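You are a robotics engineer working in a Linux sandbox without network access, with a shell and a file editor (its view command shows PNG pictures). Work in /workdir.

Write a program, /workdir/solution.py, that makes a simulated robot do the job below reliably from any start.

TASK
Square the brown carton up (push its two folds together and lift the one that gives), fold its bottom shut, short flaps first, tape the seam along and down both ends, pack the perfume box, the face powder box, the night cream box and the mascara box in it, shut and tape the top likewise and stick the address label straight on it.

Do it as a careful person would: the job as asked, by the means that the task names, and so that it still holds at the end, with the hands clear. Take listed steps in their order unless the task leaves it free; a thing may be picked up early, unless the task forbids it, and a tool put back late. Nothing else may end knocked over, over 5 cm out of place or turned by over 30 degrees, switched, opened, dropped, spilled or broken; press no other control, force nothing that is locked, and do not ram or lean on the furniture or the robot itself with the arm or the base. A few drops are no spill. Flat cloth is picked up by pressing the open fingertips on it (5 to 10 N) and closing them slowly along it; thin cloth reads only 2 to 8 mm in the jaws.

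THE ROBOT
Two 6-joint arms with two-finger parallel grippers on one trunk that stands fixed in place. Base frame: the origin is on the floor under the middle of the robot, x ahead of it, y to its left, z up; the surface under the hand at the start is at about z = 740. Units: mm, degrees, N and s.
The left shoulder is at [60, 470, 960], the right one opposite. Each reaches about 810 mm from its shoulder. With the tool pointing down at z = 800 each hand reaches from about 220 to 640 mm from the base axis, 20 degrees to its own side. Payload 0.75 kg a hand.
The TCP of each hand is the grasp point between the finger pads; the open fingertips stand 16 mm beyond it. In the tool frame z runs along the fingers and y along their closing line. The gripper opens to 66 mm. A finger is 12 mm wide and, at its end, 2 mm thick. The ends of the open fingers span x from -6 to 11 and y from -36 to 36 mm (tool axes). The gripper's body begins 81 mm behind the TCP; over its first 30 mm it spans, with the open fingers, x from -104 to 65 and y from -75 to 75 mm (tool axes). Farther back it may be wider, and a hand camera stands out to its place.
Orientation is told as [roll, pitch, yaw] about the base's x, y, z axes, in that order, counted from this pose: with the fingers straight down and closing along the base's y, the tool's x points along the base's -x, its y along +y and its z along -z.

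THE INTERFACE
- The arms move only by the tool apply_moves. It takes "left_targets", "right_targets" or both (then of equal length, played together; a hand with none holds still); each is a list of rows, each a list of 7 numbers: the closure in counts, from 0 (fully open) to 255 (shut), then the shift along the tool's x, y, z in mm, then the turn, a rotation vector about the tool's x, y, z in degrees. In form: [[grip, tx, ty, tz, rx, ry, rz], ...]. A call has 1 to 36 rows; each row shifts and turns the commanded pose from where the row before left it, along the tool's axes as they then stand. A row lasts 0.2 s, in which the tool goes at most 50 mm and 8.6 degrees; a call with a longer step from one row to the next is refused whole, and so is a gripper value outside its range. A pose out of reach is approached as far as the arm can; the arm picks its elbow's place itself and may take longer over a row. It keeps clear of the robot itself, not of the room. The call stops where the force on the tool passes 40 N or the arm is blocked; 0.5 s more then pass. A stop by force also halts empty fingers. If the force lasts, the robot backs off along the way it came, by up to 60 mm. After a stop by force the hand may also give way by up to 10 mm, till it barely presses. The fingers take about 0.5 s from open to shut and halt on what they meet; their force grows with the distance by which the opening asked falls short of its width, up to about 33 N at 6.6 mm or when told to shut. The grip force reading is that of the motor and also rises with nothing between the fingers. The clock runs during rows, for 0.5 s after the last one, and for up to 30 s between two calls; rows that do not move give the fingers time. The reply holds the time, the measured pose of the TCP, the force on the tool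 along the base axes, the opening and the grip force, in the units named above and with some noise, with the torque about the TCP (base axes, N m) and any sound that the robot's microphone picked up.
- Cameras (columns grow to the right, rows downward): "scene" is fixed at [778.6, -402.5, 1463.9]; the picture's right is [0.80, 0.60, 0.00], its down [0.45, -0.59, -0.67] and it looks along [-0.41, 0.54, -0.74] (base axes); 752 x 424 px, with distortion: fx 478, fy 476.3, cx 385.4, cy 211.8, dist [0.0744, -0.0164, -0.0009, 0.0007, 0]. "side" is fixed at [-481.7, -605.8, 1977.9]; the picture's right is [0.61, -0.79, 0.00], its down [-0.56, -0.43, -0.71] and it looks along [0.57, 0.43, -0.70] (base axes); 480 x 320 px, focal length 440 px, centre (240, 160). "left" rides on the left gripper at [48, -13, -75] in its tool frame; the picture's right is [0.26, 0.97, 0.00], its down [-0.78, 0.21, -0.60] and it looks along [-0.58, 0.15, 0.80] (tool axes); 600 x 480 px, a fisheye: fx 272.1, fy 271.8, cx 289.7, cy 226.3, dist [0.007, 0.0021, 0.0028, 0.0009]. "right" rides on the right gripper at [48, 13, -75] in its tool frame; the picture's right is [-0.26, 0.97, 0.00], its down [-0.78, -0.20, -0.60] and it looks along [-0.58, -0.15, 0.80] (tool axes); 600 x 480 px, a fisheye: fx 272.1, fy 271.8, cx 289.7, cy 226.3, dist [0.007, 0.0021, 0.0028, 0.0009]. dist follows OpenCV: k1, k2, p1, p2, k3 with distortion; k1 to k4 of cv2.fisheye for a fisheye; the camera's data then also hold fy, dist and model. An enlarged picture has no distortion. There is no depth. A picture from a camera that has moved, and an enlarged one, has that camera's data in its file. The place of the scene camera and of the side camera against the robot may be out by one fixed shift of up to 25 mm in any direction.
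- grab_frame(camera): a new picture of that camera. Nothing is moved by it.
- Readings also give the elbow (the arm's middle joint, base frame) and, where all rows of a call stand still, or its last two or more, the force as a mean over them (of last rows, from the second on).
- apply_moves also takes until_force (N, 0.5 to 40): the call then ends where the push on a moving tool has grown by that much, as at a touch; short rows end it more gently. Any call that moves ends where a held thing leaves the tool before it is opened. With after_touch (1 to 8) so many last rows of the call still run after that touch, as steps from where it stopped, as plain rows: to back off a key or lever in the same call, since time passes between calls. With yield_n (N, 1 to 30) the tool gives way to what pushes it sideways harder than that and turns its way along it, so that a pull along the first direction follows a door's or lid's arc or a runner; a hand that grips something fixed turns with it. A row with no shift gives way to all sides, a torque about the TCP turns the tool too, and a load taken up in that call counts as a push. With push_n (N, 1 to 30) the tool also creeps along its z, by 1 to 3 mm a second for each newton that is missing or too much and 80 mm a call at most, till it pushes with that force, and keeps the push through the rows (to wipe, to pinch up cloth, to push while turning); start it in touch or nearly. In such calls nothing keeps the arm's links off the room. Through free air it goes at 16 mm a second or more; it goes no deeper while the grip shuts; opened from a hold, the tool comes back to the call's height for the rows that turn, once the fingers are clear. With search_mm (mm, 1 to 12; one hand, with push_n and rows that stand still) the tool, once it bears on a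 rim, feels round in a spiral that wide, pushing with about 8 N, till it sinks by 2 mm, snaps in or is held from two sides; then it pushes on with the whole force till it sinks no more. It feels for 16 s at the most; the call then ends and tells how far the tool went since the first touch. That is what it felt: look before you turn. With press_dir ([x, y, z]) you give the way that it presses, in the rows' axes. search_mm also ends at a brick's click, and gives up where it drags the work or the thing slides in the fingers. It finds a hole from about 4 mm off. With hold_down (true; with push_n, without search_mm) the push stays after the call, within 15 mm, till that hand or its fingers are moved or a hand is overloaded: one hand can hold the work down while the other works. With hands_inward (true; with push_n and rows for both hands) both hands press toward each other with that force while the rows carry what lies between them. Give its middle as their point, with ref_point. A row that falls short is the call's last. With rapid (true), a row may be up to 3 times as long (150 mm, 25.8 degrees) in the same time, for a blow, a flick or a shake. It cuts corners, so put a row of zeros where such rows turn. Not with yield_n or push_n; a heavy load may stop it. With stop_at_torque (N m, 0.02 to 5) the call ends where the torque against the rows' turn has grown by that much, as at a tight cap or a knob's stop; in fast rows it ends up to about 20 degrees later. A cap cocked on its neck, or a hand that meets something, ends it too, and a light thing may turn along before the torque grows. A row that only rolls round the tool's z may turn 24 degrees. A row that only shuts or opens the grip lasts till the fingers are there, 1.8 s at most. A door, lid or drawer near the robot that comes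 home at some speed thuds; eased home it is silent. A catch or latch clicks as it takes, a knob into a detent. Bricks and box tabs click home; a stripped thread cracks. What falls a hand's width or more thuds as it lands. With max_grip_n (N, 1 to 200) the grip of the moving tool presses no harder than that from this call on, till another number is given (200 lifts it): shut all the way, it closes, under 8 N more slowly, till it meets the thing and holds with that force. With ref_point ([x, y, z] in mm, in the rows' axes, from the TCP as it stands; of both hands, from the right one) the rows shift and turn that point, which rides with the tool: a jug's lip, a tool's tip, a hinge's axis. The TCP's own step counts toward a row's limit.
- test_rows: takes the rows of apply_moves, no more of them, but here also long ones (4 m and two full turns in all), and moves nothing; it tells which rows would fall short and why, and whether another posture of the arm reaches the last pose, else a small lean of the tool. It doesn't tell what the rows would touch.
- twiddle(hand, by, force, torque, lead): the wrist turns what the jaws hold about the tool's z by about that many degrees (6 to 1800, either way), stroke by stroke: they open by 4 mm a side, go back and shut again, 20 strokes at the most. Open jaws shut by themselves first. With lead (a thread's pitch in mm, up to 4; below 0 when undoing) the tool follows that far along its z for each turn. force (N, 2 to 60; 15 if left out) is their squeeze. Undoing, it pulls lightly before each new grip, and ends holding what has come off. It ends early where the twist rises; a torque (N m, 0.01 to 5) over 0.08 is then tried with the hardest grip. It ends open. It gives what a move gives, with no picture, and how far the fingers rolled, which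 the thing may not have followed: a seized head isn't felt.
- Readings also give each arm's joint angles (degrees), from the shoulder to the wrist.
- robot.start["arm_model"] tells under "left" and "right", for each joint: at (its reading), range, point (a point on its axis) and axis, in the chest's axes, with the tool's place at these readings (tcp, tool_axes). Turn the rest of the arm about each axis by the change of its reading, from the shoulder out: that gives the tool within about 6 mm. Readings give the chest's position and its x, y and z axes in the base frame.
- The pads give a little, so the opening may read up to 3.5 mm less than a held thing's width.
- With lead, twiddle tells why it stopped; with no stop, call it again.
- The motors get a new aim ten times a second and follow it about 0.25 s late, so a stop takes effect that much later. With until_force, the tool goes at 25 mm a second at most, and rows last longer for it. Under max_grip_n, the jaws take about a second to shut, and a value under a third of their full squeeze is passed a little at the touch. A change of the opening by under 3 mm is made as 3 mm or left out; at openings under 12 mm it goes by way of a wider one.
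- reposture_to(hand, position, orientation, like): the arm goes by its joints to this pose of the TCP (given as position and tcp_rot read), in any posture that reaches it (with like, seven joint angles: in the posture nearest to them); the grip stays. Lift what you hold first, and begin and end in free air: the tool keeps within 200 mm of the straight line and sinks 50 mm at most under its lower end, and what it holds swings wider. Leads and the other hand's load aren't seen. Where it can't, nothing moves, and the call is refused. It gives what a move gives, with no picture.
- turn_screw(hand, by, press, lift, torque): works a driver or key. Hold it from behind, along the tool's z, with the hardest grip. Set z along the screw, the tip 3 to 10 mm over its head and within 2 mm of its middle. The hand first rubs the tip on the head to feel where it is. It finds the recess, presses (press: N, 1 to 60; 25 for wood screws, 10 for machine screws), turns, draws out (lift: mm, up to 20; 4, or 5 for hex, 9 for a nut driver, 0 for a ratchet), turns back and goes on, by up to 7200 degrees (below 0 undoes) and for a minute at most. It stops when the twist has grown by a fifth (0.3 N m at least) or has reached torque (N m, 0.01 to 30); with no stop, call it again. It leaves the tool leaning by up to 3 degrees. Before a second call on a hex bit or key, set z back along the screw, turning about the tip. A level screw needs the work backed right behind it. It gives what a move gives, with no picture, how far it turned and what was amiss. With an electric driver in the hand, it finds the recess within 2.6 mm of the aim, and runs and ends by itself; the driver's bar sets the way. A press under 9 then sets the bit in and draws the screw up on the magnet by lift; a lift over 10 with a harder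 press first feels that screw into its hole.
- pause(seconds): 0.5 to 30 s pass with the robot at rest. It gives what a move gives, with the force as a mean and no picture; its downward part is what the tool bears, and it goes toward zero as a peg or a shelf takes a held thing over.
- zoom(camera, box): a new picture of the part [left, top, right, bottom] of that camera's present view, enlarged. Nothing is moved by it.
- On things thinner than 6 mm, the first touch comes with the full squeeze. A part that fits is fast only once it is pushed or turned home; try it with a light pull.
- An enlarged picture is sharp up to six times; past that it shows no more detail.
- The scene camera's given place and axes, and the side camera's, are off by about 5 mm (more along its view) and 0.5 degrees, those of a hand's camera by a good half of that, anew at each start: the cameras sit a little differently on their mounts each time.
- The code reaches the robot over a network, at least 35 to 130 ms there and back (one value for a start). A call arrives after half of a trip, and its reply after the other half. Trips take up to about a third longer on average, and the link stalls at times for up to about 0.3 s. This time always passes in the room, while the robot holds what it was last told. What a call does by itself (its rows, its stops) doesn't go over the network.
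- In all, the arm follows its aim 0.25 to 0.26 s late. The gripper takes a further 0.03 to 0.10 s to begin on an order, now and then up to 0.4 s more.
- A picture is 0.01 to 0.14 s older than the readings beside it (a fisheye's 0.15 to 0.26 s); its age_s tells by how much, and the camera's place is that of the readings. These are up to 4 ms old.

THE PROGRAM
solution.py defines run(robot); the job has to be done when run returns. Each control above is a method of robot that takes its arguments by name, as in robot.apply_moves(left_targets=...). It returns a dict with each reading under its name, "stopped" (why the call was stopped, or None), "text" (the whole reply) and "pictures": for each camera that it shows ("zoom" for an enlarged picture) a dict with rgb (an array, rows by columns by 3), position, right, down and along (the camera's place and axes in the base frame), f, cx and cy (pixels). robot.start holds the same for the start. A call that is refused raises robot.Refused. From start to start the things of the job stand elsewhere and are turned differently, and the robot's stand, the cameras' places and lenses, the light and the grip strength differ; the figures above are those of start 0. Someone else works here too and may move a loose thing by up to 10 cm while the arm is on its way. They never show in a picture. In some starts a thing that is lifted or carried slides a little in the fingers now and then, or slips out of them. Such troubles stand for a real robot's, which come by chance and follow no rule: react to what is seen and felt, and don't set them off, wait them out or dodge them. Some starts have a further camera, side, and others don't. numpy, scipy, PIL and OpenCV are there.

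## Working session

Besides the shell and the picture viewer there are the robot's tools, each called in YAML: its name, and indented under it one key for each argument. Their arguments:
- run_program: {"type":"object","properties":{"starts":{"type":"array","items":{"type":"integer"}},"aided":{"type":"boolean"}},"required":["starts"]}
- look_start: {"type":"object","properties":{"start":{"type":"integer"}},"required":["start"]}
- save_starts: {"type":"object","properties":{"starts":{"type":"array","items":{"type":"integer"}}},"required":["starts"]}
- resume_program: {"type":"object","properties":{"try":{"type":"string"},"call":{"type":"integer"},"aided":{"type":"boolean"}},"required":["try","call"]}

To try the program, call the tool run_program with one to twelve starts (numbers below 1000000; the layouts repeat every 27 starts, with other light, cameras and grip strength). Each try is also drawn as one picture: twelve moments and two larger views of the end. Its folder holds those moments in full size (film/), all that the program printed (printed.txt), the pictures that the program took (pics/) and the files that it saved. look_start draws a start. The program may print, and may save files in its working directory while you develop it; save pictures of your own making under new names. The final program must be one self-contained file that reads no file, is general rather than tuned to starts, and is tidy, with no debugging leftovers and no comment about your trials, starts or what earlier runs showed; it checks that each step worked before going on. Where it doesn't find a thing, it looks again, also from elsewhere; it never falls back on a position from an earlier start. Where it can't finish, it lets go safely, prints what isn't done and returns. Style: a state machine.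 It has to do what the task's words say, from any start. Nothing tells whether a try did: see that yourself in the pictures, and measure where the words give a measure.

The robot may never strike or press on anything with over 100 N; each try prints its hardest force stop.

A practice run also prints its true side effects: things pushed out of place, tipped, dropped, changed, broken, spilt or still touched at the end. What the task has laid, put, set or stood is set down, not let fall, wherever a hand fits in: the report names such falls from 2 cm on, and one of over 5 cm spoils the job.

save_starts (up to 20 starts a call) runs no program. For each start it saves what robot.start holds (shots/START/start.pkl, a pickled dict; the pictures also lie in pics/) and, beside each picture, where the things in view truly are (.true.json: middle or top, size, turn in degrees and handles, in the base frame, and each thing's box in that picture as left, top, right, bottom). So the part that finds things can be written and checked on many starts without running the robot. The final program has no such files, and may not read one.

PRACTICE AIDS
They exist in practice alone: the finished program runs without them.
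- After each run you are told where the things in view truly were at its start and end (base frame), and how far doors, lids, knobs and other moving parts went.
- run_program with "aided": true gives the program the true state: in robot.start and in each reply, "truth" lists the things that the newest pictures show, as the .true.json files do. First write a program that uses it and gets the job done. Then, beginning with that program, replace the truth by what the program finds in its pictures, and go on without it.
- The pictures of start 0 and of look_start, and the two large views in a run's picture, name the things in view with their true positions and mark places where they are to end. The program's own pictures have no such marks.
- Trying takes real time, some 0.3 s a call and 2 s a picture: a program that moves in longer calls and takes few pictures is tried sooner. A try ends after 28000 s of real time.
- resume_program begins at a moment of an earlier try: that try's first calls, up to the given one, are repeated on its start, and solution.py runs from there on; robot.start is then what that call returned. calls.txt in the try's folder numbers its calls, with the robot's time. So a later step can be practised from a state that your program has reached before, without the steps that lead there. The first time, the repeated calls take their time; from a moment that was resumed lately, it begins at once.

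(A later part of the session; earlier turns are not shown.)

```bash
cd /workdir; wc dev/core.py dev/p_*.py; cat dev/p_5ways.py
```

```text
   406   2052  16491 dev/core.py
    62    380   2565 dev/p_1cam.py
   183   1057   8089 dev/p_2room.py
   218   1432  10818 dev/p_3see.py
   270   1764  12971 dev/p_4scout.py
   231   1732  10555 dev/p_5ways.py
   137    864   7512 dev/p_5yplan.py
   633   3767  34468 dev/p_6job.py
  2140  13048 103469 total


# ---------------------------------------------------------------- the hands' ways

TIP, CORNER = vec(4, 0, 16), vec(-1, 0, 16)      # of the fingertips, in the tool's frame
OPEN, SHUT = 0, 255
RIGHT, FAR, LEFT, NEAR = range(4)
ON_FLAPS, ON_BOTTOM = 116.0, 47.4      # height of the carton's middle as it stands on the one or the other
LID = LONG_HINGE + CARD      # from the middle up to the face of the shut flaps


def leaning(azimuth, lean):
    """The direction downward that leans so far toward an azimuth."""
    return rot(azimuth * EZ) @ vec(sind(lean), 0, -cosd(lean))


def touch(point, z, x=-EZ, tip=TIP):
    """The tool with its fingertip at a point and its fingers along z."""
    return Pose(point, tool_axes(z, x)) @ Pose(-vec(tip))


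def stepped(keys, n):
    """Rows of numbers that go from key to key, in n steps each."""
    return [vec(a) + (vec(b) - vec(a)) * (i + 1) / n for a, b in zip(keys, keys[1:]) for i in range(n)]


def box_grip(name, lean, turn=0.0, shift=0.0):
    """The tool's pose on a box, in the frame of its foot; the fingers lean toward its x."""
    hand = Pose((shift, 0, BOXES[name][1][2] / 2 + 4), rot(-lean * EY) @ TOOL_DOWN) @ Pose((-4, 0, -10))
    return Pose(R=rot(turn * EZ)) @ hand


def box_turns(name):
    """The turns after which a box looks the same."""
    length, width, _ = BOXES[name][1]
    return range(0, 360, 90 if length == width else 180)


def bearing(arm, point):
    """The direction from the arm's shoulder to a point."""
    return np.degrees(np.arctan2(point[1] - arm.points[1][1], point[0] - arm.points[1][0]))


def from_above(pose, height=60.0):
    return [pose.shifted(height * EZ), pose]


def head_on(pose, *backs):
    return [pose.back(d) for d in backs] + [pose]


def dragging(arm, start, end, offset, lean):
    """A fingertip on the flat carton, this far off its middle at half way, as that goes from one place to another."""
    middle = lying((start + end) / 2, TABLE + 10)
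    spot = middle.p + offset
    n = int(max(np.linalg.norm((end - start)[:2]) / 12, abs(end[2] - start[2]) / 6)) + 1
    return [touch(lying(x, TABLE + 10) @ (middle.inv() @ spot), leaning(bearing(arm, spot), lean))
            for x in [start] + stepped([start, end], n)]


FOLD_JAWS = 12.0      # with one finger on the table, the other then meets the right fold at its hinge
FOLD_TIPS = vec(CORNER, (4, FOLD_JAWS / 2 + 2, 16))
SQUARING = [(2, 16, 0, 23, 35), (8, 16, 0, 23, 35), (16, 14, 0, 23, 35), (30, 10, 0, 27, 35), (45, 6, 0, 38, 36),
            (60, 4, 1, 40, 39), (75, 3, 3, 40, 42), (90, 2, 5, 42, 44), (104, 2, 7, 45, 46)]
"""Shear, push along and down, lean of the left and of the right hand."""
OVERBENDING = [(104, 2, 7, 0), (120, 1, 7, 0), (137, 0, 6, 0), (137, 0, 6, 0), (118, 0, 2, 0), (100, 0, 0, 10), (90, 0, 0, 40)]
"""Shear, push along and down, and how far the finger is off the carton."""


def squaring(key, rests=(4.3, 9.2), folds=(170, -170)):
    """Both hands at the flat carton, as the right one lifts its fold; they began at these heights and places."""
    shear, _, _, lean_left, lean_right = key
    lifted = (rot(-shear * EX) - rot(-2 * EX)) @ vec(0, -WIDTH, 0)
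    return (touch((0, folds[0], rests[0] + 10 * (sind(lean_left) - sind(23))), leaning(-90, lean_left), -EZ, FOLD_TIPS[0]),
            touch((0, folds[1], rests[1]) + lifted, leaning(90, lean_right), -EX, FOLD_TIPS[1]))


def overbending(key, fold=170):
    """The left hand on the upper wall of the lying carton, whose left fold is at this place."""
    shear, _, _, off = key
    return touch((0, fold - 150 - WIDTH * cosd(shear), 8 + WIDTH * sind(shear) + off), leaning(-90, 32), tip=vec(10, 0, 16))


def round_the_top(fold=170):
    """The left hand from its fold to above the upper wall."""
    below = [touch((0, fold + y, z), leaning(-90, 45), tip=CORNER) for y, z in ((12, 16), (52, 100), (60, 170))]
    return below + [overbending((104, 0, 0, 25), fold)]


def flap_frame(which, angle):
    """An upper flap in the carton's frame: x along its hinge, y inward, z from the hinge to the free edge."""
    turn = rot(90 * which * EZ)
    return Pose(turn @ vec(0, -(WIDTH, LENGTH)[which % 2] / 2, (LONG_HINGE, SHORT_HINGE)[which % 2]), turn @ rot(-angle * EX))


def flap_grip(which, angle, along=-70.0, lean=50.0, reach=50.0):
    """The tool's pose with a long flap between its fingers."""
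    return flap_frame(which, angle) @ Pose((along, -1.7, reach), tool_axes(leaning(0, lean), -EZ))


CREASED, SPRUNG = 33.0, 14.0      # a short flap is first bent this far, and springs back to here


def creasing(which, angle, shear=90.0):
    """The left hand on a short flap, leaning from its own side."""
    side = 1 if which == NEAR else -1
    return flap_grip(which, angle, 10 * side, 13 * side, 56).turned((shear - 90) * EZ, flap_frame(which, 0).p)


def on_flap(which, angle, along, reach, off):
    """A point off an upper flap's outer face."""
    return flap_frame(which, angle) @ vec(along, -CARD - off, reach)


def into_flap(which, angle, newtons):
    return newtons * flap_frame(which, angle).R[:, 1]


BENDING = [(3, 9), (20, 8), (45, 6), (70, 5)]      # a long flap's angle and the push it takes
FOLDING = [(CREASED, 5), (50, 4.5), (68, 3.5), (90, 2.5), (104, 2.5), (92, 1.5)]      # a short flap's angle and the push it takes


def held_wall(shear):
    """From the middle of the sheared carton to where it would be if it were square, its right wall staying put."""
    return Pose(WIDTH / 2 * (EY - vec(cosd(shear), sind(shear), 0)))


def lifting_grip(angle=0.0):
    """The right hand on the flap by which it stands the carton up."""
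    return flap_grip(RIGHT, angle, -35, 45, 56)


def on_far_flap(angle, off=0.0, back=0.0):
    """The left hand, open along the seam, with its far finger on the far flap; it may be moved back along the seam."""
    point = on_flap(FAR, angle, 15, 52, off)
    return touch(point - (back + 33 + 2 * sind(min(angle, 90))) * EX, leaning(-90, 8), -EY)


def on_near_flap(angle, off=0.0):
    point = on_flap(NEAR, angle, -15, np.interp(angle, (50, 90), (52, 43)), off + 3.5)
    return touch(point, leaning(0, 50))


def on_left_flap(angle, off=0.0):
    point = on_flap(LEFT, angle, 20, 52, off + 2)
    return touch(point, leaning(-115, 38))


def straddling(angle=90.0):
    """The right hand, open, as it pushes the right flap down and lands with a finger on each long flap."""
    point = on_flap(RIGHT, angle, 62, 50, 0)
    return touch(point + 20 * EY, leaning(54, 46))


def beside_seam():
    """The right hand, open, on the right flap and out of the gun's way."""
    return touch((15, -61, LID), leaning(90, 55))


def tongs(arm, off=0.0, lean=0.0):
    """A hand, open, with both fingertips on a long wall of the carton that stands on its flaps."""
    return touch((-45, arm.side * (WIDTH / 2 + CARD + off), 25), leaning(-90 * arm.side, 90 - lean))


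GUN_GRIP = Pose((47, 0, -11), TOOL_DOWN)      # in the gun's frame
ROLLER, ROLLER_RADIUS, ROLL_RIM = vec(234.2, -32.8, 0), 12.5, vec(120, 80.5, -26)
GUN_LOAD = 0.33, GUN_GRIP.inv() @ vec(132, 12, 0)
ENDS = LENGTH / 2 + CARD + ROLLER_RADIUS      # the roller's middle as it runs on an end wall
TOP = LID + ROLLER_RADIUS      # and on the shut flaps


def gun_at(s, z, tilt):
    """The gun in the carton's frame, its roller on the seam's line and its handle raised by the tilt.

    At the near end it is swung a little, which keeps the forearm's roll off its stop."""
    axes = np.stack([-vec(cosd(tilt), 0, sind(tilt)), vec(-sind(tilt), 0, cosd(tilt)), EY], 1)
    return Pose((s, 0, z), rot(np.interp(s, (-ENDS - 14, -ENDS, -55), (-5, -2, 0)) * EZ) @ axes) @ Pose(-ROLLER)


def gun_rising(gun, slide):
    """The gun as it is rolled up over the rim of its tape, which keeps its weight off the fingers."""
    return [(gun @ Pose().turned(-55 * t * EX, ROLL_RIM)).shifted(-slide * t * EY) for t in np.linspace(0, 1, 14)]


def gun_aloft(gun):
    """The gun upright and nose down, above the place where it lay."""
    hand = lying(place_of(gun)) @ gun_at(0, 0, 50) @ GUN_GRIP
    return Pose((*np.minimum((gun @ GUN_GRIP.p)[:2], (420, 400)), TABLE + 280), hand.R) @ GUN_GRIP.inv()


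LEG = 50.0      # of tape down each end
UP_THE_END = [(-ENDS, LID - LEG - 4, 80, 8, 0), (-ENDS, LID - 35, 80, 8, 2.5), (-ENDS, LID - 11, 80, 7, 3)]
ONTO_THE_LID = [(-ENDS, LID + 2, 80, 2, 3), (-ENDS + 2, LID + 20, 80, 0, 3), (-98, LID + 18, 80, 1, 1), (-94, TOP, 80, 2, -4),
                (-82, TOP, 80, 2, -6)]
ALONG_THE_SEAM = [(s, TOP, tilt, 2, -6) for s, tilt in ((-55, 78), (-20, 70), (15, 58), (50, 45), (78, 32), (97, 24))]
OVER_THE_EDGE = [(99, TOP, 22, 2, 0), (ENDS + 4, TOP, 20, 1, 0), (ENDS + 3, LID - 6, 20, 0, -1.5), (ENDS, LID - 8, 20, -7.5, -1.5)]
CUTTING = [(ENDS, LID - LEG, 20, -2, 0), (ENDS + 2, LID - LEG + 3, 45, -2, 0), (ENDS + 8, LID - LEG + 6, 62, -2, 0),
           (ENDS + 40, LID - LEG + 14, 62, 0, 0)]
"""The roller's place along the seam and its height, the gun's tilt, and the roller's push along the seam and upward."""
TAPING = [(-ENDS - 14, LID + 40, 80), (-ENDS - 14, LID - LEG - 4, 80)] + [
    key[:3] for key in UP_THE_END + ONTO_THE_LID + ALONG_THE_SEAM + OVER_THE_EDGE + CUTTING]


def tipping(share):
    """The carton's middle, from where it stood on its flaps to where it lies on its far end."""
    return Pose((0, 0, np.interp(share, (0, 0.25, 0.75, 1), (ON_FLAPS, 160, 160, LENGTH / 2 + CARD))),
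                rot(np.interp(share, (0.15, 0.85), (0, 90)) * EY))


def righting(share):
    """The middle of the carton, now with its open end up, from where it lay on one end to where it stands."""
    return Pose((0, 0, np.interp(share, (0, 0.2, 0.6, 0.8, 1), (LENGTH / 2 + CARD, 130, 125, 75, ON_BOTTOM + 2))),
                rot(np.interp(share, (0.15, 0.85), (-90, 0)) * EY))


def righting_grip(angle=0.0):
    """The left hand on the flap by which it sets the carton on its bottom."""
    return flap_grip(LEFT, angle, -35, 35, 52)


def spreading(angle, off=0.0):
    """The right hand, shut, inside the right flap."""
    point = on_flap(RIGHT, angle, 0, 52, -CARD - 3 - off)
    return touch(point, leaning(15, 42))


SPREAD, WIDE = -75.0, -37.0      # the long flaps are bent out this far, and spring back to here
FLOOR = 2 * CARD - ON_BOTTOM
PACKING = {"perfume box": (-34, FLOOR, 0, 14), "face powder box": (45, FLOOR + 5, 14, 0),
           "night cream box": (45, FLOOR + 24, 14, 0), "mascara box": (-34, FLOOR + 34, 0, 14)}
"""Each box's foot along the seam and its height; the hand's lean and its shift along the box."""
```

```bash
cd /workdir; cat dev/p_6job.py
```

```text
# ---------------------------------------------------------------- the job

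BACK_TO = {"square": "drag"}      # where to take up the job again after a state has failed


class Job:
    """The state machine: each state does one step, checks it and names the next state."""

    def __init__(self, robot):
        self.rig = Rig(robot)
        self.left, self.right = self.rig.arms
        self.room = Room(self.rig)
        self.scout = Scout(self.rig, self.room)
        self.state = "survey"
        self.troubles, self.strokes = Counter(), 0
        self.holding = dict.fromkeys(self.rig.arms)

    def advance(self):
        state = self.state
        try:
            self.state = getattr(self, state)()
        except Trouble as why:
            print("%s: %s" % (state, why))
            self.troubles[state] += 1
            if self.troubles[state] > 3: raise  # DEV
            self.state = BACK_TO.get(state, state)
            self.back_off()

    def back_off(self):
        """After a step that failed, get both hands free and off the work."""
        for arm in self.rig.arms:
            name = self.holding[arm]
            if name in BOXES:
                self.note_box(name, lying((*arm.pose.p[:2], 0)))
            self.holding[arm], self.room.carried[arm] = None, np.zeros((0, 4))
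            if arm.pose.p[2] < TABLE + 260:
                if arm.grip > 200:
                    self.rig.set_grip({arm: opening(arm.width + 14)})
                self.rig.move(arm, arm.pose.back(35), arm.pose.back(35).shifted(40 * EZ), step=15)

    def take_up(self, arm, name, hand, height):
        """Lift the thing that the hand has gripped at this pose."""
        thing = self.room.blocks.pop(name)
        self.holding[arm] = name
        self.room.carried[arm] = placed(hand.inv(), thinned(balls_of(getattr(thing, "blocks", [thing])), 18))
        self.rig.move(arm, hand.shifted(height * EZ), step=15)

    def let_go(self, arm, width, *ways):
        self.rig.set_grip({arm: opening(width)})
        self.holding[arm], self.room.carried[arm] = None, np.zeros((0, 4))
        self.rig.move(arm, *ways, step=15)

    # ---- finding out where things are

    def survey(self):
        self.room.blocks.update(things=Block(Pose((700, 0, TABLE)), (1000, 3000, 200)),
                                poster=Block(Pose((880, 0, 900)), (400, 3000, 400)), wall=wall_beyond(620))
        round_carton, beside = self.scout.survey()
        self.flat, shares = calibrate(self.rig.arms, round_carton)
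        print("flat", self.flat, shares.min())  # DEV
        for arm in self.rig.arms:
            arm.q_goal = arm.q + arm.offset
            if sum(s.arm is arm and share > 0.6 for s, share in zip(round_carton, shares)) < 6:
                raise Trouble("the pictures of the flat carton do not agree")
        self.sights = round_carton + beside
        for s in self.sights:
            s.place()
        return "find_things"

    def find_things(self):
        sights, blocks = self.sights, self.room.blocks
        edge, end = table_ends(sights)
        area = vec(edge + 8, end - 1080), vec(520, 1070)

        def sure(name, found, least):
            print(name, found[0], round(found[1], 2))  # DEV
            if found[1] < least:
                raise Trouble("the %s is not to be seen" % name)
            return found[0]

        self.gun = lying(sure("tape gun", find_gun(sights, area), 0.3), GUN_Z)
        self.label = sure("label", find_label(sights, area), 0.25)
        known = {"carton": flat_carton(lying(self.flat)), "gun": gun_blocks(self.gun),
                 "feeder": [feeder_block(self.label), Block(lying(self.label, LABEL_Z), LABEL + 4)]}
        self.boxes = {}
        for name in BOXES:
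            self.boxes[name] = lying(sure(name, find_box(name, sights, sum(known.values(), []), area), 0.5))
            known[name] = [box_block(name, place_of(self.boxes[name]))]
        del blocks["things"], blocks["poster"]
        blocks.update(clutter=Clutter(sights, sum(known.values(), []), edge, end), gun=Group(known["gun"]),
                      feeder=Group(known["feeder"]), wall=wall_beyond(end))
        self.plan = Plan(self.rig, self.room, edge, self.flat, self.gun)
        blocks.update({name: known[name][0] for name in BOXES}, carton=Group(known["carton"]))
        self.sights = []
        return "clear"

    def note_box(self, name, foot):
        self.boxes[name] = foot
        self.room.blocks[name] = box_block(name, place_of(foot), foot.p[2])

    def search_box(self, name):
        """Look for a box round where it was last seen, then all over the table."""
        blocks, last = self.room.blocks, self.boxes[name].p
        others = [box_block(n, place_of(self.boxes[n])) for n in self.boxes if n != name]
        others += blocks["gun"].blocks + blocks["feeder"].blocks
        blocks[name] = Block(Pose(last), (260, 260, 100))
        sights = []
        for targets in ([last], [(x, y, TABLE) for y in (-220, 50, 300, 500) for x in (400, 560)]):
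            for target in targets:
                arm = self.left if target[1] > 30 else self.right
                sights += self.scout.look_round([arm], target, ((10, 150), (35, 100), (35, -150)), 280)
            corner, extent = (last[:2] - 170, (340, 340)) if len(targets) == 1 else ((self.plan.edge, -400), (480, 1080))
            place, share = find_box(name, sights, others + blocks["carton"].blocks, (vec(corner), vec(extent)))
            print("   search", name, place, share)  # DEV
            if share > 0.5:
                return self.note_box(name, lying(place))
        raise Trouble("the %s is not to be seen" % name)

    def measure_carton(self, sights, shape, guess, spread):
        """Fit the carton's shape to the pictures, and keep clear of it from now on."""
        x, share, error = fit(sights, shape, guess, spread, "card", (16, 10, 6, 3))
        print("   carton", x, round(share, 2), error)  # DEV
        if share < 0.75:
            x, share, error = fit(sights, shape, search_carton(sights, shape, guess), spread, "card", (16, 10, 6, 3))
            print("   carton searched", x, round(share, 2), error)  # DEV
        if share < 0.6 or error[:3].max() > 3:
            raise Trouble("the carton is not as it should be")
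        self.room.blocks["carton"] = Group(shape(x))
        return x

    # ---- handling the boxes

    def take_box(self, arm, name, grips):
        """Pick a box up with the best of these grips; returns that one's number."""
        for _ in range(3):
            foot = self.boxes[name]
            rank = self.room.enter(arm, [head_on(foot @ grip, 90) for grip in grips], OPEN, (name, "table", "carton"))
            place, share, _ = fit_box(name, [self.scout.shot(arm)], place_of(foot), foot.p[2])
            print("   box", name, place - place_of(foot), round(share, 2))  # DEV
            if share > 0.45:
                break
            self.search_box(name)
        else:
            raise Trouble("the %s does not stay in sight" % name)
        self.note_box(name, lying(place, foot.p[2]))
        hand = self.boxes[name] @ grips[rank]
        self.rig.settle({arm: hand.back(38)})
        self.rig.move(arm, hand, step=10)
        self.rig.set_grip({arm: SHUT}, 12)
        self.check_held(arm, name)
        self.take_up(arm, name, hand, 50)
        return rank

    def check_held(self, arm, name):
        if not -6 < arm.width - BOXES[name][1][1] < 3:
            raise Trouble("the %s is not in the %s hand" % (name, arm.name))

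    def set_box(self, arm, name, foot, grip, height=45.0):
        """Set the held box down with its foot at this pose."""
        hand = foot @ grip
        self.room.enter(arm, [from_above(hand, height)], None)
        self.rig.settle({arm: hand.shifted(0.25 * height * EZ)}, 2.0)
        self.rig.move(arm, hand.shifted(-EZ), step=5)
        self.check_held(arm, name)
        self.let_go(arm, BOXES[name][1][1] + 14, hand.back(25), hand.back(25).shifted((height - 15) * EZ))
        self.note_box(name, foot)

    def relay_place(self, name, lean):
        """Where on the flat carton the right hand can set a box so that the left one reaches it."""
        feet = [Pose(lying(self.flat) @ vec(x, y, 11), rot(90 * EZ)) for x in (-70, 0, 70) for y in range(-125, 126, 25)]
        return max(feet, key=lambda foot: min(self.right.slack(foot @ box_grip(name, lean)),
                                              self.left.slack(foot @ box_grip(name, 30, 180))))

    def clear(self):
        """Take a box that is in the way, or out of the left hand's reach, toward a place where it can wait."""
        for name in sorted(BOXES, key=lambda n: -self.boxes[n].p[1]):
            foot = self.boxes[name]
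            if foot.p[2] == TABLE and min(self.plan.waiting_room(name, place_of(foot))) > 3:
                continue
            reach = max(self.left.slack(foot @ box_grip(name, 42, turn)) for turn in box_turns(name))
            arm = self.left if reach > 20 else self.right
            facing = bearing(arm, foot.p) - place_of(foot)[2]
            ways = list(product((0, 15, 30, 42), sorted(box_turns(name), key=lambda turn: abs(wrap(turn - facing)))))
            if arm is self.right:
                ways = [(lean, turn) for lean, turn in ways if arm.slack(self.relay_place(name, lean) @ box_grip(name, lean)) > 15]
            self.scout.park(self.right if arm is self.left else self.left)
            lean, _ = ways[self.take_box(arm, name, [box_grip(name, *way) for way in ways])]
            goal = lying(self.plan.waiting_place(name, lean)) if arm is self.left else self.relay_place(name, lean)
            self.set_box(arm, name, goal, box_grip(name, lean))
            return "clear"
        return "drag"

    # ---- squaring the carton up

    def drag(self):
        """Slide the flat carton to where there is room to square it."""
        sights = self.scout.look_round(self.rig.arms, (*self.flat[:2], TABLE), [(25, 110)], 320)
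        place = max((find_flat(s) for s in sights), key=lambda found: found[2])[0]
        self.flat = self.measure_carton(sights, lambda x: flat_carton(lying(x)), turn_to_slit(sights, place), (10, 10, 5))
        stops = self.plan.drag_stops(self.flat)
        self.strokes += 1
        if np.abs((stops[-1] - stops[0]) * (1, 1, 3)).max() < 3 + self.strokes:
            self.strokes = 0
            return "square"
        if self.strokes > 12:
            raise Trouble("the flat carton does not follow the fingers")
        goal = next((stop for stop in stops[1:] if np.abs((stop - self.flat) * (1, 1, 3)).max() > 18), stops[-1])
        self.stroke(self.flat, self.flat + (goal - self.flat) / (int(abs(goal[2] - self.flat[2]) / 60) + 1))
        return "drag"

    def stroke(self, start, end):
        """Press two fingertips on the flat carton and move it; a single one can only shift it."""
        rig, tracks = self.rig, {}
        offsets = {self.left: vec(-26, 97, 0), self.right: -100 * rot(bearing(self.right, (start + end) / 2) * EZ) @ EX}
        slack = {arm: min(map(arm.slack, dragging(arm, start, end, offsets[arm], 13))) for arm in rig.arms}
        if min(slack.values()) < 10:
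            offsets, end = {max(slack, key=slack.get): np.zeros(3)}, vec(*self.plan.square[:2], start[2])
        for arm, offset in offsets.items():
            options = [dragging(arm, start, end, offset, lean) for lean in (13, 3)]
            tracks[arm] = options[self.room.enter(arm, [from_above(t[0], 40) + t[1:] for t in options], SHUT)]
        rig.move_all({arm: [track[0].shifted(4 * EZ)] for arm, track in tracks.items()}, 12)
        rig.play({arm: track[:1] * 3 + track[1:] + track[-1:] for arm, track in tracks.items()},
                 pushes={arm: [(-newtons * EZ, TIP) for newtons in (2, 4, 5)]
                         + [(5 * (unit(b.p - a.p) - EZ), TIP) for a, b in zip(track, track[1:])]
                         for arm, track in tracks.items()})
        print("   stroke", start, end, *[(arm.pose.p - track[-1].p, arm.force) for arm, track in tracks.items()])  # DEV
        self.flat, self.room.blocks["carton"] = end, Group(flat_carton(lying(end)))
        rig.move_all({arm: [track[-1].shifted(d * EZ) for d in (4, 40)] for arm, track in tracks.items()}, 15)

    def square(self):
        """Push the carton's folds together and lift the right one, till its walls have been past square."""
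        rig, frame, left, right = self.rig, lying(self.flat), self.left, self.right
        tips = dict(zip(rig.arms, FOLD_TIPS))
        harder = 1.3 if self.troubles["square"] else 1.0

        def hands(key=SQUARING[0], **where):
            return {arm: frame @ pose for arm, pose in zip(rig.arms, squaring(key, **where))}

        def tips_at(axis):
            return vec([(frame.inv() @ arm.pose @ tips[arm])[axis] for arm in rig.arms])

        def press(keys, least=0.0, **where):
            forces = {left: [(0, -max(harder * key[1], least), -3) for key in keys],
                      right: [(0, harder * key[1], -key[2]) for key in keys]}
            rig.play({arm: [hands(key, **where)[arm] for key in keys] for arm in rig.arms},
                     pushes={arm: [(frame.R @ force, tips[arm]) for force in forces[arm]] for arm in rig.arms})

        slack, outside = (2, 0, *SQUARING[0][2:]), hands(folds=(177, -176))
        for arm, width in ((left, 0), (right, FOLD_JAWS)):
            self.room.enter(arm, [from_above(outside[arm]) + [hands(key)[arm] for key in SQUARING]], opening(width))
        rig.settle({arm: pose.shifted(14 * EZ) for arm, pose in outside.items()}, 1.5)
        rig.play({arm: sample(arm.goal, [pose] * 3, 4) for arm, pose in outside.items()},
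                 pushes={arm: (-6 * EZ, tips[arm]) for arm in rig.arms})
        where = dict(rests=tips_at(2), folds=tips_at(1)[1] + vec(342, 0))
        if np.any(where["rests"] > (8, 13)):
            raise Trouble("a finger has landed on the carton")
        for newtons in (3, 5, 7, 9, 11, 13):
            rig.move(left, hands(**where)[left], step=2, push=(frame.R @ (0, -newtons, -3), CORNER))
            if np.ptp(tips_at(1)) < 345:
                break
        press(stepped([slack, SQUARING[0]], 8), newtons + 1, **where)
        print("   met", newtons, where, tips_at(1), tips_at(2))  # DEV
        if np.ptp(tips_at(1)) < 330:
            raise Trouble("a finger has slipped off its fold")
        where["folds"] = tips_at(1)
        press(stepped(SQUARING[:3], 6) + SQUARING[2:3], **where)
        print("   16", np.hypot(np.ptp(tips_at(1)), np.ptp(tips_at(2))) - np.ptp(where["folds"]), tips_at(2))  # DEV
        press(stepped(SQUARING[2:4], 6) + SQUARING[3:4], **where)
        closer = np.ptp(where["folds"]) - np.hypot(np.ptp(tips_at(1)), np.ptp(tips_at(2)))
        print("   closer", closer, tips_at(2))  # DEV
        if not 5 < closer < 24:
            press(stepped([SQUARING[3], SQUARING[0], slack], 8), **where)
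            raise Trouble("the carton did not give")
        press(stepped(SQUARING[3:], 5) + SQUARING[-1:], **where)
< truncated lines 277-363 >
...d, which, keys):
        """Push a flap through keys of angle, distance and force, while the other hand's grip takes the sideways push."""
        holder = self.right if arm is self.left else self.left
        tips, forces = zip(*[(self.carton @ hand(angle, off), self.carton.R @ into_flap(which, angle, newtons))
                             for angle, off, newtons in stepped(keys, 5)])
        self.rig.play({arm: list(tips), holder: [holder.goal]},
                      pushes={arm: [(force, TIP) for force in forces],
                              holder: [(force * (-1, -1, 0), holder.goal.inv() @ tip @ TIP) for tip, force in zip(tips, forces)]})

    def note_flaps(self, *angles):
        self.flaps = vec(angles)
        self.room.blocks["carton"] = Group(carton_blocks(self.carton, self.shear, angles, [90 * self.turned] * 4))

    def crease_flaps(self):
        """Bend each short flap between the fingers; a push on them as they are would shear the carton flat."""
        rig, left = self.rig, self.left
        self.see_carton(rig.arms)
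        for which in (NEAR, FAR):
            if self.flaps[which] > SPRUNG - 5:
                continue
            angles = np.r_[np.linspace(self.flaps[which], CREASED, 9), np.linspace(CREASED, SPRUNG, 4)]
            grips = [creasing(which, angle, self.shear) for angle in angles]
            self.enter(left, [grips[0].back(55), *grips, grips[-1].back(55)], opening(40))
            self.move(left, grips[0], step=10)
            rig.set_grip({left: SHUT})
            self.check_flap(left)
            self.carton = lying(self.plan.station + (0, 0, (90 - self.shear) / 2), self.carton.p[2])
            self.move(left, grips[0], step=5, turn=2)
            self.press({left: [(grip, -2 * EZ) for grip in grips]})
            report(self, "creased")  # DEV
            self.let_go(left, 26, self.carton @ grips[-1].back(55))
            self.note_flaps(*np.where(np.arange(4) == which, SPRUNG, self.flaps))
        return "fold_short_flaps"

    def fold_short_flaps(self):
        """Fold both short flaps at once, then hold both down with the left hand."""
        rig, left, right = self.rig, self.left, self.right
        self.see_carton(rig.arms)
        self.carton, self.shear = self.carton @ Pose(R=rot((self.shear - 90) / 2 * EZ)), 90.0
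        hands = {left: (FAR, on_far_flap, OPEN), right: (NEAR, on_near_flap, SHUT)}
        keys = {}
        for arm, (which, hand, grip) in hands.items():
            start = self.flaps[which]
            self.enter(arm, from_above(hand(start, 22), 45) + [hand(a) for a in (start, 50, 105)], grip)
            self.move(arm, hand(start, 22), step=15)
            keys[arm] = [(start, 8, 0), (start, 0, 0), *[(max(a, start), 0, n) for a, n in FOLDING]]
        rig.settle({arm: self.carton @ hand(self.flaps[which], 8) for arm, (which, hand, _) in hands.items()}, 1.5)
        self.press({arm: [(hand(angle, off), into_flap(which, angle, newtons)) for angle, off, newtons in stepped(keys[arm], 4)]
                    for arm, (which, hand, _) in hands.items()})
        report(self, "short")  # DEV
        self.press({left: [(on_far_flap(92, 0, back), -vec(1, 0, down)) for back, down in stepped([(0, 1), (13, 2), (13, 4)], 5)]})
        report(self, "slid")  # DEV
        self.move(right, on_near_flap(92, 12), on_near_flap(92, 12).back(70), step=12)
        report(self, "R off")  # DEV
        self.note_flaps(self.flaps[RIGHT], 90, self.flaps[LEFT], 90)
        return "fold_long_flaps"

    def fold_long_flaps(self):
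        """Fold the right flap far enough to keep the short ones down, then the left one, and hold both with the right hand."""
        rig, left, right = self.rig, self.left, self.right
        start, leans = self.flaps[RIGHT], (60, 55, 50, 45)
        choices = [[flap_grip(RIGHT, angle, lean=lean) for angle in (start, 38, 65)] for lean in leans]
        rank = self.room.enter(right, [[self.carton @ pose for pose in [grips[0].back(65), *grips]] for grips in choices], opening(30))
        lean, grips = leans[rank], choices[rank]
        self.move(right, grips[0], step=10)
        rig.set_grip({right: SHUT})
        self.check_flap(right)
        self.move(right, *[flap_grip(RIGHT, angle, lean=lean) for angle in np.linspace(start, 38, 5)], turn=3)
        report(self, "right 38")  # DEV
        rig.move(left, left.goal.shifted(15 * EZ), left.goal.shifted(95 * EZ), step=12)
        start = self.flaps[LEFT]
        self.note_flaps(38, 88, start, 88)
        self.enter(left, from_above(on_left_flap(start, 22), 45) + [on_left_flap(a) for a in (start, 45, 90)], SHUT)
        self.move(left, on_left_flap(start, 22), step=15)
        self.push_flap(left, on_left_flap, LEFT, [(start, 22, 0), (start, 0, 0), *[(a, 0, n) for a, n in BENDING], (90, 0, 7)])
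        report(self, "left 90")  # DEV
        self.move(right, *[flap_grip(RIGHT, angle, lean=lean) for angle in (52, 65, 52, 38)], turn=3)
        self.let_go(right, 18, self.carton @ grips[1].back(70))
        report(self, "R out")  # DEV
        self.note_flaps(34, 90, 90, 90)
        self.enter(right, [straddling(22).back(30)] + [straddling(a) for a in (22, 45, 70, 90)], OPEN)
        self.move(right, straddling(22), step=12)
        keys = stepped([(22, 0), (45, 1), (70, 5), (90, 12), (90, 12)], 5)
        self.press({right: [(straddling(angle), -newtons * EZ) for angle, newtons in keys]})
        rig.move(left, left.goal.back(20), left.goal.back(70), step=15)
        report(self, "held")  # DEV
        self.note_flaps(90, 90, 90, 90)
        return "take_gun"

    # ---- taping

    def note_gun(self, pose):
        self.gun, self.room.blocks["gun"] = pose, Group(gun_blocks(pose))

    def take_gun(self):
        """Grip the tape gun as it lies, roll it upright and see how it sits in the fingers."""
        rig, left = self.rig, self.left
        self.see_carton([left], ((30, 110), (55, 170, 30), (45, 60, -30)), 3)
        for _ in range(3):
            hands = [gun @ GUN_GRIP for gun in gun_rising(self.gun, self.plan.slide(self.gun)) + [gun_aloft(self.gun)]]
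            self.room.enter(left, [from_above(hands[0], 110) + hands[1:]], opening(58), ("gun", "table", "clutter"))
            place, share, _ = fit_gun([self.scout.shot(left)], place_of(self.gun))
            print("   gun", place - place_of(self.gun), round(share, 2))  # DEV
            if share > 0.5:
                break
            self.search_gun()
        else:
            raise Trouble("the tape gun does not stay in sight")
        self.note_gun(lying(place, GUN_Z))
        hands = [gun @ GUN_GRIP for gun in gun_rising(self.gun, self.plan.slide(self.gun)) + [gun_aloft(self.gun)]]
        rig.settle({left: hands[0].shifted(52 * EZ)})
        rig.move(left, hands[0], step=10)
        rig.set_grip({left: SHUT})
        self.check_gun()
        self.take_up(left, "gun", hands[0], 0)
        rig.play({left: hands[1:-1]})
        left.load = GUN_LOAD
        rig.move(left, hands[-1], step=15, turn=4)
        self.gun_grip = GUN_GRIP
        self.see_gun()
        return "tape"

    def search_gun(self):
        sights = self.scout.look_round([self.left], self.gun @ vec(90, 0, 0), ((10, 150), (30, 100), (25, -150)), 330)
        place, share = find_gun(sights, (self.gun.p[:2] - 150, vec(450, 350)))
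        if share < 0.3:
            raise Trouble("the tape gun is not to be seen")
        self.note_gun(lying(place, GUN_Z))

    def check_gun(self):
        if not 18 < self.left.width < 26:
            raise Trouble("the tape gun is not in the hand")

    def see_gun(self):
        """Measure the hand's pose on the gun that it holds."""
        self.check_gun()
        sight = self.scout.shot(self.left)
        hand = self.left.pose

        def grip(x):
            return self.gun_grip @ Pose(x[:3], rot(x[3:]))

        x, share, error = fit([sight], lambda x: gun_reds(hand @ grip(x).inv()), np.zeros(6), (3, 0.3, 2, 1, 5, 2), "red", (10, 6, 3), 4.0, "not red")
        print("   in hand", x, round(share, 2), error)  # DEV
        if share > 0.4:
            self.gun_grip = grip(x)

    def roll(self, *keys, step=5.0):
        """Take the gun's roller through these keys, keeping it on the seam; returns where it has got to."""
        left, roller = self.left, self.gun_grip.inv() @ ROLLER
        for *place, along, up in keys:
            self.move(left, gun_at(*place).shifted(self.steering * EY) @ self.gun_grip, step=step, turn=3,
                      push=(self.carton.R @ (along, 0, up), roller))
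            self.check_gun()
            reached = self.carton.inv() @ left.pose @ roller
            self.steering = np.clip(self.steering - 0.6 * reached[1], -12, 12)
            gunrep(self, vec(*place, along, up).round())  # DEV
        return reached

    def tape(self):
        """Lay the tape up the near end, along the seam and down the far end, and cut it; it rips off the roll as it is laid."""
        rig, left, right = self.rig, self.left, self.right
        hands = [gun_at(*key) @ self.gun_grip for key in TAPING]
        self.enter(left, hands, None)
        self.see_gun()
        self.steering = 0.0
        rig.heard.clear()
        self.move(left, gun_at(*TAPING[1]) @ self.gun_grip, step=12)
        rig.settle({left: left.goal}, 1.5)
        self.roll(*UP_THE_END)
        self.roll(*ONTO_THE_LID)
        rig.move(right, right.goal.shifted(15 * EZ), step=5)
        self.move(right, beside_seam().shifted((25, -10, 15)), beside_seam().shifted(10 * EZ), step=15)
        self.press({right: [(beside_seam().shifted(up * EZ), -newtons * EZ) for up, newtons in stepped([(10, 0), (0, 0), (0, 18)], 3)]})
        self.roll(*ALONG_THE_SEAM, step=7)
        self.roll(*OVER_THE_EDGE, step=4)
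        for depth in range(20, 90, 10):
            if self.roll((ENDS, LID - depth, *OVER_THE_EDGE[-1][2:]), step=3)[2] < LID - LEG + 8:
                break
        self.roll(*CUTTING)
        print("   heard", rig.heard)  # DEV
        self.move(left, gun_at(ENDS + 40, LID + 60, 60) @ self.gun_grip, step=15)
        rig.move(right, right.goal.shifted(20 * EZ), right.goal.shifted(20 * EZ).back(60), step=12)
        return "put_gun_back"

    def put_gun_back(self):
        rig, left = self.rig, self.left
        self.see_gun()
        hands = [gun @ self.gun_grip for gun in gun_rising(self.gun, self.plan.slide(self.gun)) + [gun_aloft(self.gun)]][::-1]
        self.room.enter(left, [hands], None, ("table", "clutter"))
        rig.move(left, hands[1].shifted(12 * EZ), step=15, turn=4)
        rig.move(left, hands[1], step=4)
        left.load = (0.0, np.zeros(3))
        rig.play({left: hands[1:]})
        self.let_go(left, 50, hands[-1].shifted(80 * EZ))
        self.note_gun(self.gun)
        return "stick_label" if self.turned else "tip_over"

    # ---- turning the carton over and packing it

    def tip_over(self):
        """Take the carton between both hands and lay it on its far end."""
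        rig = self.rig
        self.see_carton(rig.arms, spread=3)
        start = place_of(self.carton)
        frames = [lying(start + share * (self.plan.station - start)) @ tipping(share) for share in np.linspace(0, 1, 33)]
        for arm in rig.arms:
            self.room.enter(arm, [[frames[0] @ tongs(arm, 30), *[frame @ tongs(arm) for frame in frames[::4]]]], OPEN)
        rig.settle({arm: frames[0] @ tongs(arm, 8) for arm in rig.arms}, 1.5)

        def carry(steps):
            rig.play({arm: [frame @ tongs(arm, off) for frame, off, _ in steps] for arm in rig.arms},
                     pushes={arm: [(-arm.side * newtons * frame.R[:, 1], TIP) for frame, _, newtons in steps] for arm in rig.arms})

        carry([(frames[0], *key) for key in stepped([(8, 0), (0, 0), (0, 12)], 4)])
        print("   tongs", [frames[0].inv() @ arm.pose @ TIP for arm in rig.arms])  # DEV
        if abs(np.linalg.norm(self.left.pose @ TIP - self.right.pose @ TIP) - WIDTH - 2 * CARD) > 12:
            raise Trouble("the carton is not between the hands")
        carry([(frame, 0, 12) for frame in frames + frames[-1:]])
        print("   tongs", [frames[-1].inv() @ arm.pose @ TIP for arm in rig.arms])  # DEV
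        carry([(frames[-1], *key) for key in stepped([(0, 12), (0, 0), (30, 0)], 4)])
        self.stance = righting(0)
        self.carton = lying(self.plan.station) @ self.stance
        self.note_flaps(0, 0, 0, 0)
        return "set_upright"

    def set_upright(self):
        """Take the carton by a top flap and stand it on its bottom."""
        rig, left = self.rig, self.left
        self.see_carton(rig.arms, ((30, 110), (45, 170, 30)))
        start, grip = place_of(self.carton @ self.stance.inv()), righting_grip(self.flaps[LEFT])
        hands = [lying(start + share * (self.plan.station - start)) @ righting(share) @ grip for share in np.linspace(0, 1, 33)]
        self.room.enter(left, [[hands[0].back(50), *hands[::4]]], opening(40))
        rig.move(left, hands[0], step=10)
        rig.set_grip({left: SHUT})
        self.check_flap(left)
        rig.play({left: hands})
        self.check_flap(left)
        self.stance = Pose(ON_BOTTOM * EZ)
        self.carton = lying(self.plan.station) @ self.stance
        self.move(left, grip, push=(-2 * EZ, TIP))
        report(self, "upright")  # DEV
        self.note_flaps(*self.flaps)
        self.spread_flaps()
        return "pack"

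    def spread_flaps(self):
        """Bend both long flaps outward, to make room for the hand; the left hand has hold of the left one."""
        left, right, start = self.left, self.right, self.flaps[RIGHT]
        self.enter(right, from_above(spreading(start, 18), 55) + [spreading(angle) for angle in (start, WIDE, SPREAD)], SHUT)
        self.move(right, spreading(start, 18), step=12)
        self.push_flap(right, spreading, RIGHT, [(start, 18, 0), (start, 0, 0), *[(-a, 0, -n) for a, n in BENDING], (SPREAD, 0, -5)])
        report(self, "right out")  # DEV
        self.press({left: [(righting_grip(angle), -2 * EZ) for angle, in stepped([[self.flaps[LEFT]], [WIDE], [SPREAD], [WIDE]], 8)]})
        report(self, "left out")  # DEV
        self.let_go(left, 26, self.carton @ righting_grip(WIDE).back(60))
        self.move(right, spreading(-55, 5), spreading(WIDE, 12), spreading(WIDE, 12).shifted(50 * EZ), step=12)
        self.note_flaps(WIDE, 0, WIDE, 0)

    def pack(self):
        """Put the next box into the carton."""
        name = next((name for name in PACKING if name in self.boxes), None)
        if name is None:
            return "crease_flaps"
        along, z, lean, shift = PACKING[name]
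        if len(self.boxes) == len(BOXES):
            self.see_carton(self.rig.arms)
        self.take_box(self.left, name, [box_grip(name, lean, turn, shift) for turn in box_turns(name)])
        self.set_box(self.left, name, self.carton @ Pose((along, 0, z)), box_grip(name, lean, 0, shift), 135 - z)
        del self.boxes[name], self.room.blocks[name]
        return "pack"
```

```bash
cd /workdir; sed -n 275,366p dev/p_6job.py
```

```text
            raise Trouble("the carton did not give")
        press(stepped(SQUARING[3:], 5) + SQUARING[-1:], **where)
        print("   top", tips_at(1), tips_at(2)); tell()  # DEV
        self.overbend(frame, where["folds"][0])
        return "stand_up"

    def overbend(self, frame, fold):
        """Let the left hand take the carton over from above and press it far past square, so that it springs back to it."""
        rig, left, right = self.rig, self.left, self.right

        def press(keys):
            rig.play({left: [frame @ overbending(key, fold) for key in keys]},
                     pushes={left: [(frame.R @ (0, along, -down), TIP) for _, along, down, _ in keys]})

        rig.move(left, *[frame @ pose for pose in round_the_top(fold)], step=15)
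        press(stepped([(104, 0, 0, 25), (104, 0, 0, 0), OVERBENDING[0]], 4))
        tell("L on")  # DEV
        rig.move(right, right.goal.back(15), right.goal.back(60), step=10)
        tell("R off")  # DEV
        press(stepped(OVERBENDING[:4], 5))
        print("   over", frame.inv() @ left.pose @ vec(10, 0, 16)); tell()  # DEV
        press(stepped(OVERBENDING[3:], 5))
        self.room.blocks["carton"] = Group(flat_carton(frame, 86))

    def stand_up(self):
        """Take the carton by its upper bottom flap and stand it on its top flaps."""
        rig, right = self.rig, self.right
        sights = self.scout.look_round(rig.arms, lying(self.flat) @ vec(0, 70, 70), [(30, 110), (50, 170, 30)], 320)
        x = self.measure_carton(sights, lambda x: carton_blocks(lying_middle(lying(x), x[3]), x[3], (x[4], 0, 0, 0)),
                                (*self.flat, 85, 0), (12, 12, 6, 15, 3))
        self.flat, shear = x[:3], x[3]
        if shear < 75:
            raise Trouble("the carton has not stayed square")
        middle, grip = lying_middle(lying(x), shear), held_wall(shear) @ lifting_grip(x[4])
        hand = middle @ grip
        before = hand.shifted(45 * middle.R[:, 2])
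        self.room.enter(right, [from_above(before, 50) + [hand, hand.shifted(130 * EZ)]], opening(36), ("carton", "table", "deck"))
        rig.settle({right: before})
        rig.move(right, hand, step=10)
        rig.set_grip({right: SHUT})
        self.check_flap(right)
        self.take_up(right, "carton", hand, 130)
        tell('hanging')  # DEV
        self.carton = lying(self.plan.station, TABLE + ON_FLAPS)
        stood = self.carton @ grip
        self.room.enter(right, [from_above(stood, 90)], None)
        self.check_flap(right)
        tell('hanging')  # DEV
        rig.move(right, stood, step=8)
        tell('stood')  # DEV
        self.let_go(right, 24, stood.shifted(50 * EZ))
        self.room.blocks["carton"] = Group(carton_blocks(self.carton))
        self.stance, self.shear, self.flaps = Pose(ON_FLAPS * EZ), shear, np.zeros(4)
        return "crease_flaps"

    @staticmethod
    def check_flap(arm):
        print("   flap", arm.width)  # DEV
        if not 0.8 < arm.width < 7:
            raise Trouble("the flap is not in the %s hand" % arm.name)

    # ---- shutting the carton

    @property
    def turned(self):
        """Whether the carton has been turned over, so that its top flaps are the open ones."""
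        return self.stance.p[2] < ON_FLAPS

    def see_carton(self, arms, views=((30, 110), (55, 170, 30)), spread=12):
        """Measure where the carton is, and how its flaps stand."""
        sights = self.scout.look_round(arms, self.carton @ (30 * EZ), views, 330)
        x = self.measure_carton(sights, lambda x: carton_blocks(lying(x) @ self.stance, x[3], x[4:], [90 * self.turned] * 4),
                                (*place_of(self.carton @ self.stance.inv()), self.shear, *self.flaps), (10, 10, 5, 3, *[spread] * 4))
        self.carton, self.shear, self.flaps = lying(x) @ self.stance, x[3], x[4:]
        check_carton(self)  # DEV

    def press(self, rows):
        """Play rows of a pose and a push of the fingertips, both in the carton's frame."""
        self.rig.play({arm: [self.carton @ pose for pose, _ in steps] for arm, steps in rows.items()},
                      pushes={arm: [(self.carton.R @ force, TIP) for _, force in steps] for arm, steps in rows.items()})

    def enter(self, arm, poses, grip):
        """Go to the first of these poses of the carton's frame, so that the arm can follow them all."""
        self.room.enter(arm, [[self.carton @ pose for pose in poses]], grip)

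    def move(self, arm, *poses, **options):
        self.rig.move(arm, *[self.carton @ pose for pose in poses], **options)

    def push_flap(self, arm, hand, which, keys):
        """Push a flap through keys of angle, distance and force, while the other hand's grip takes the sideways push."""
        holder = self.right if arm is self.left else self.left
        tips, forces = zip(*[(self.carton @ hand(angle, off), self.carton.R @ into_flap(which, angle, newtons))
```

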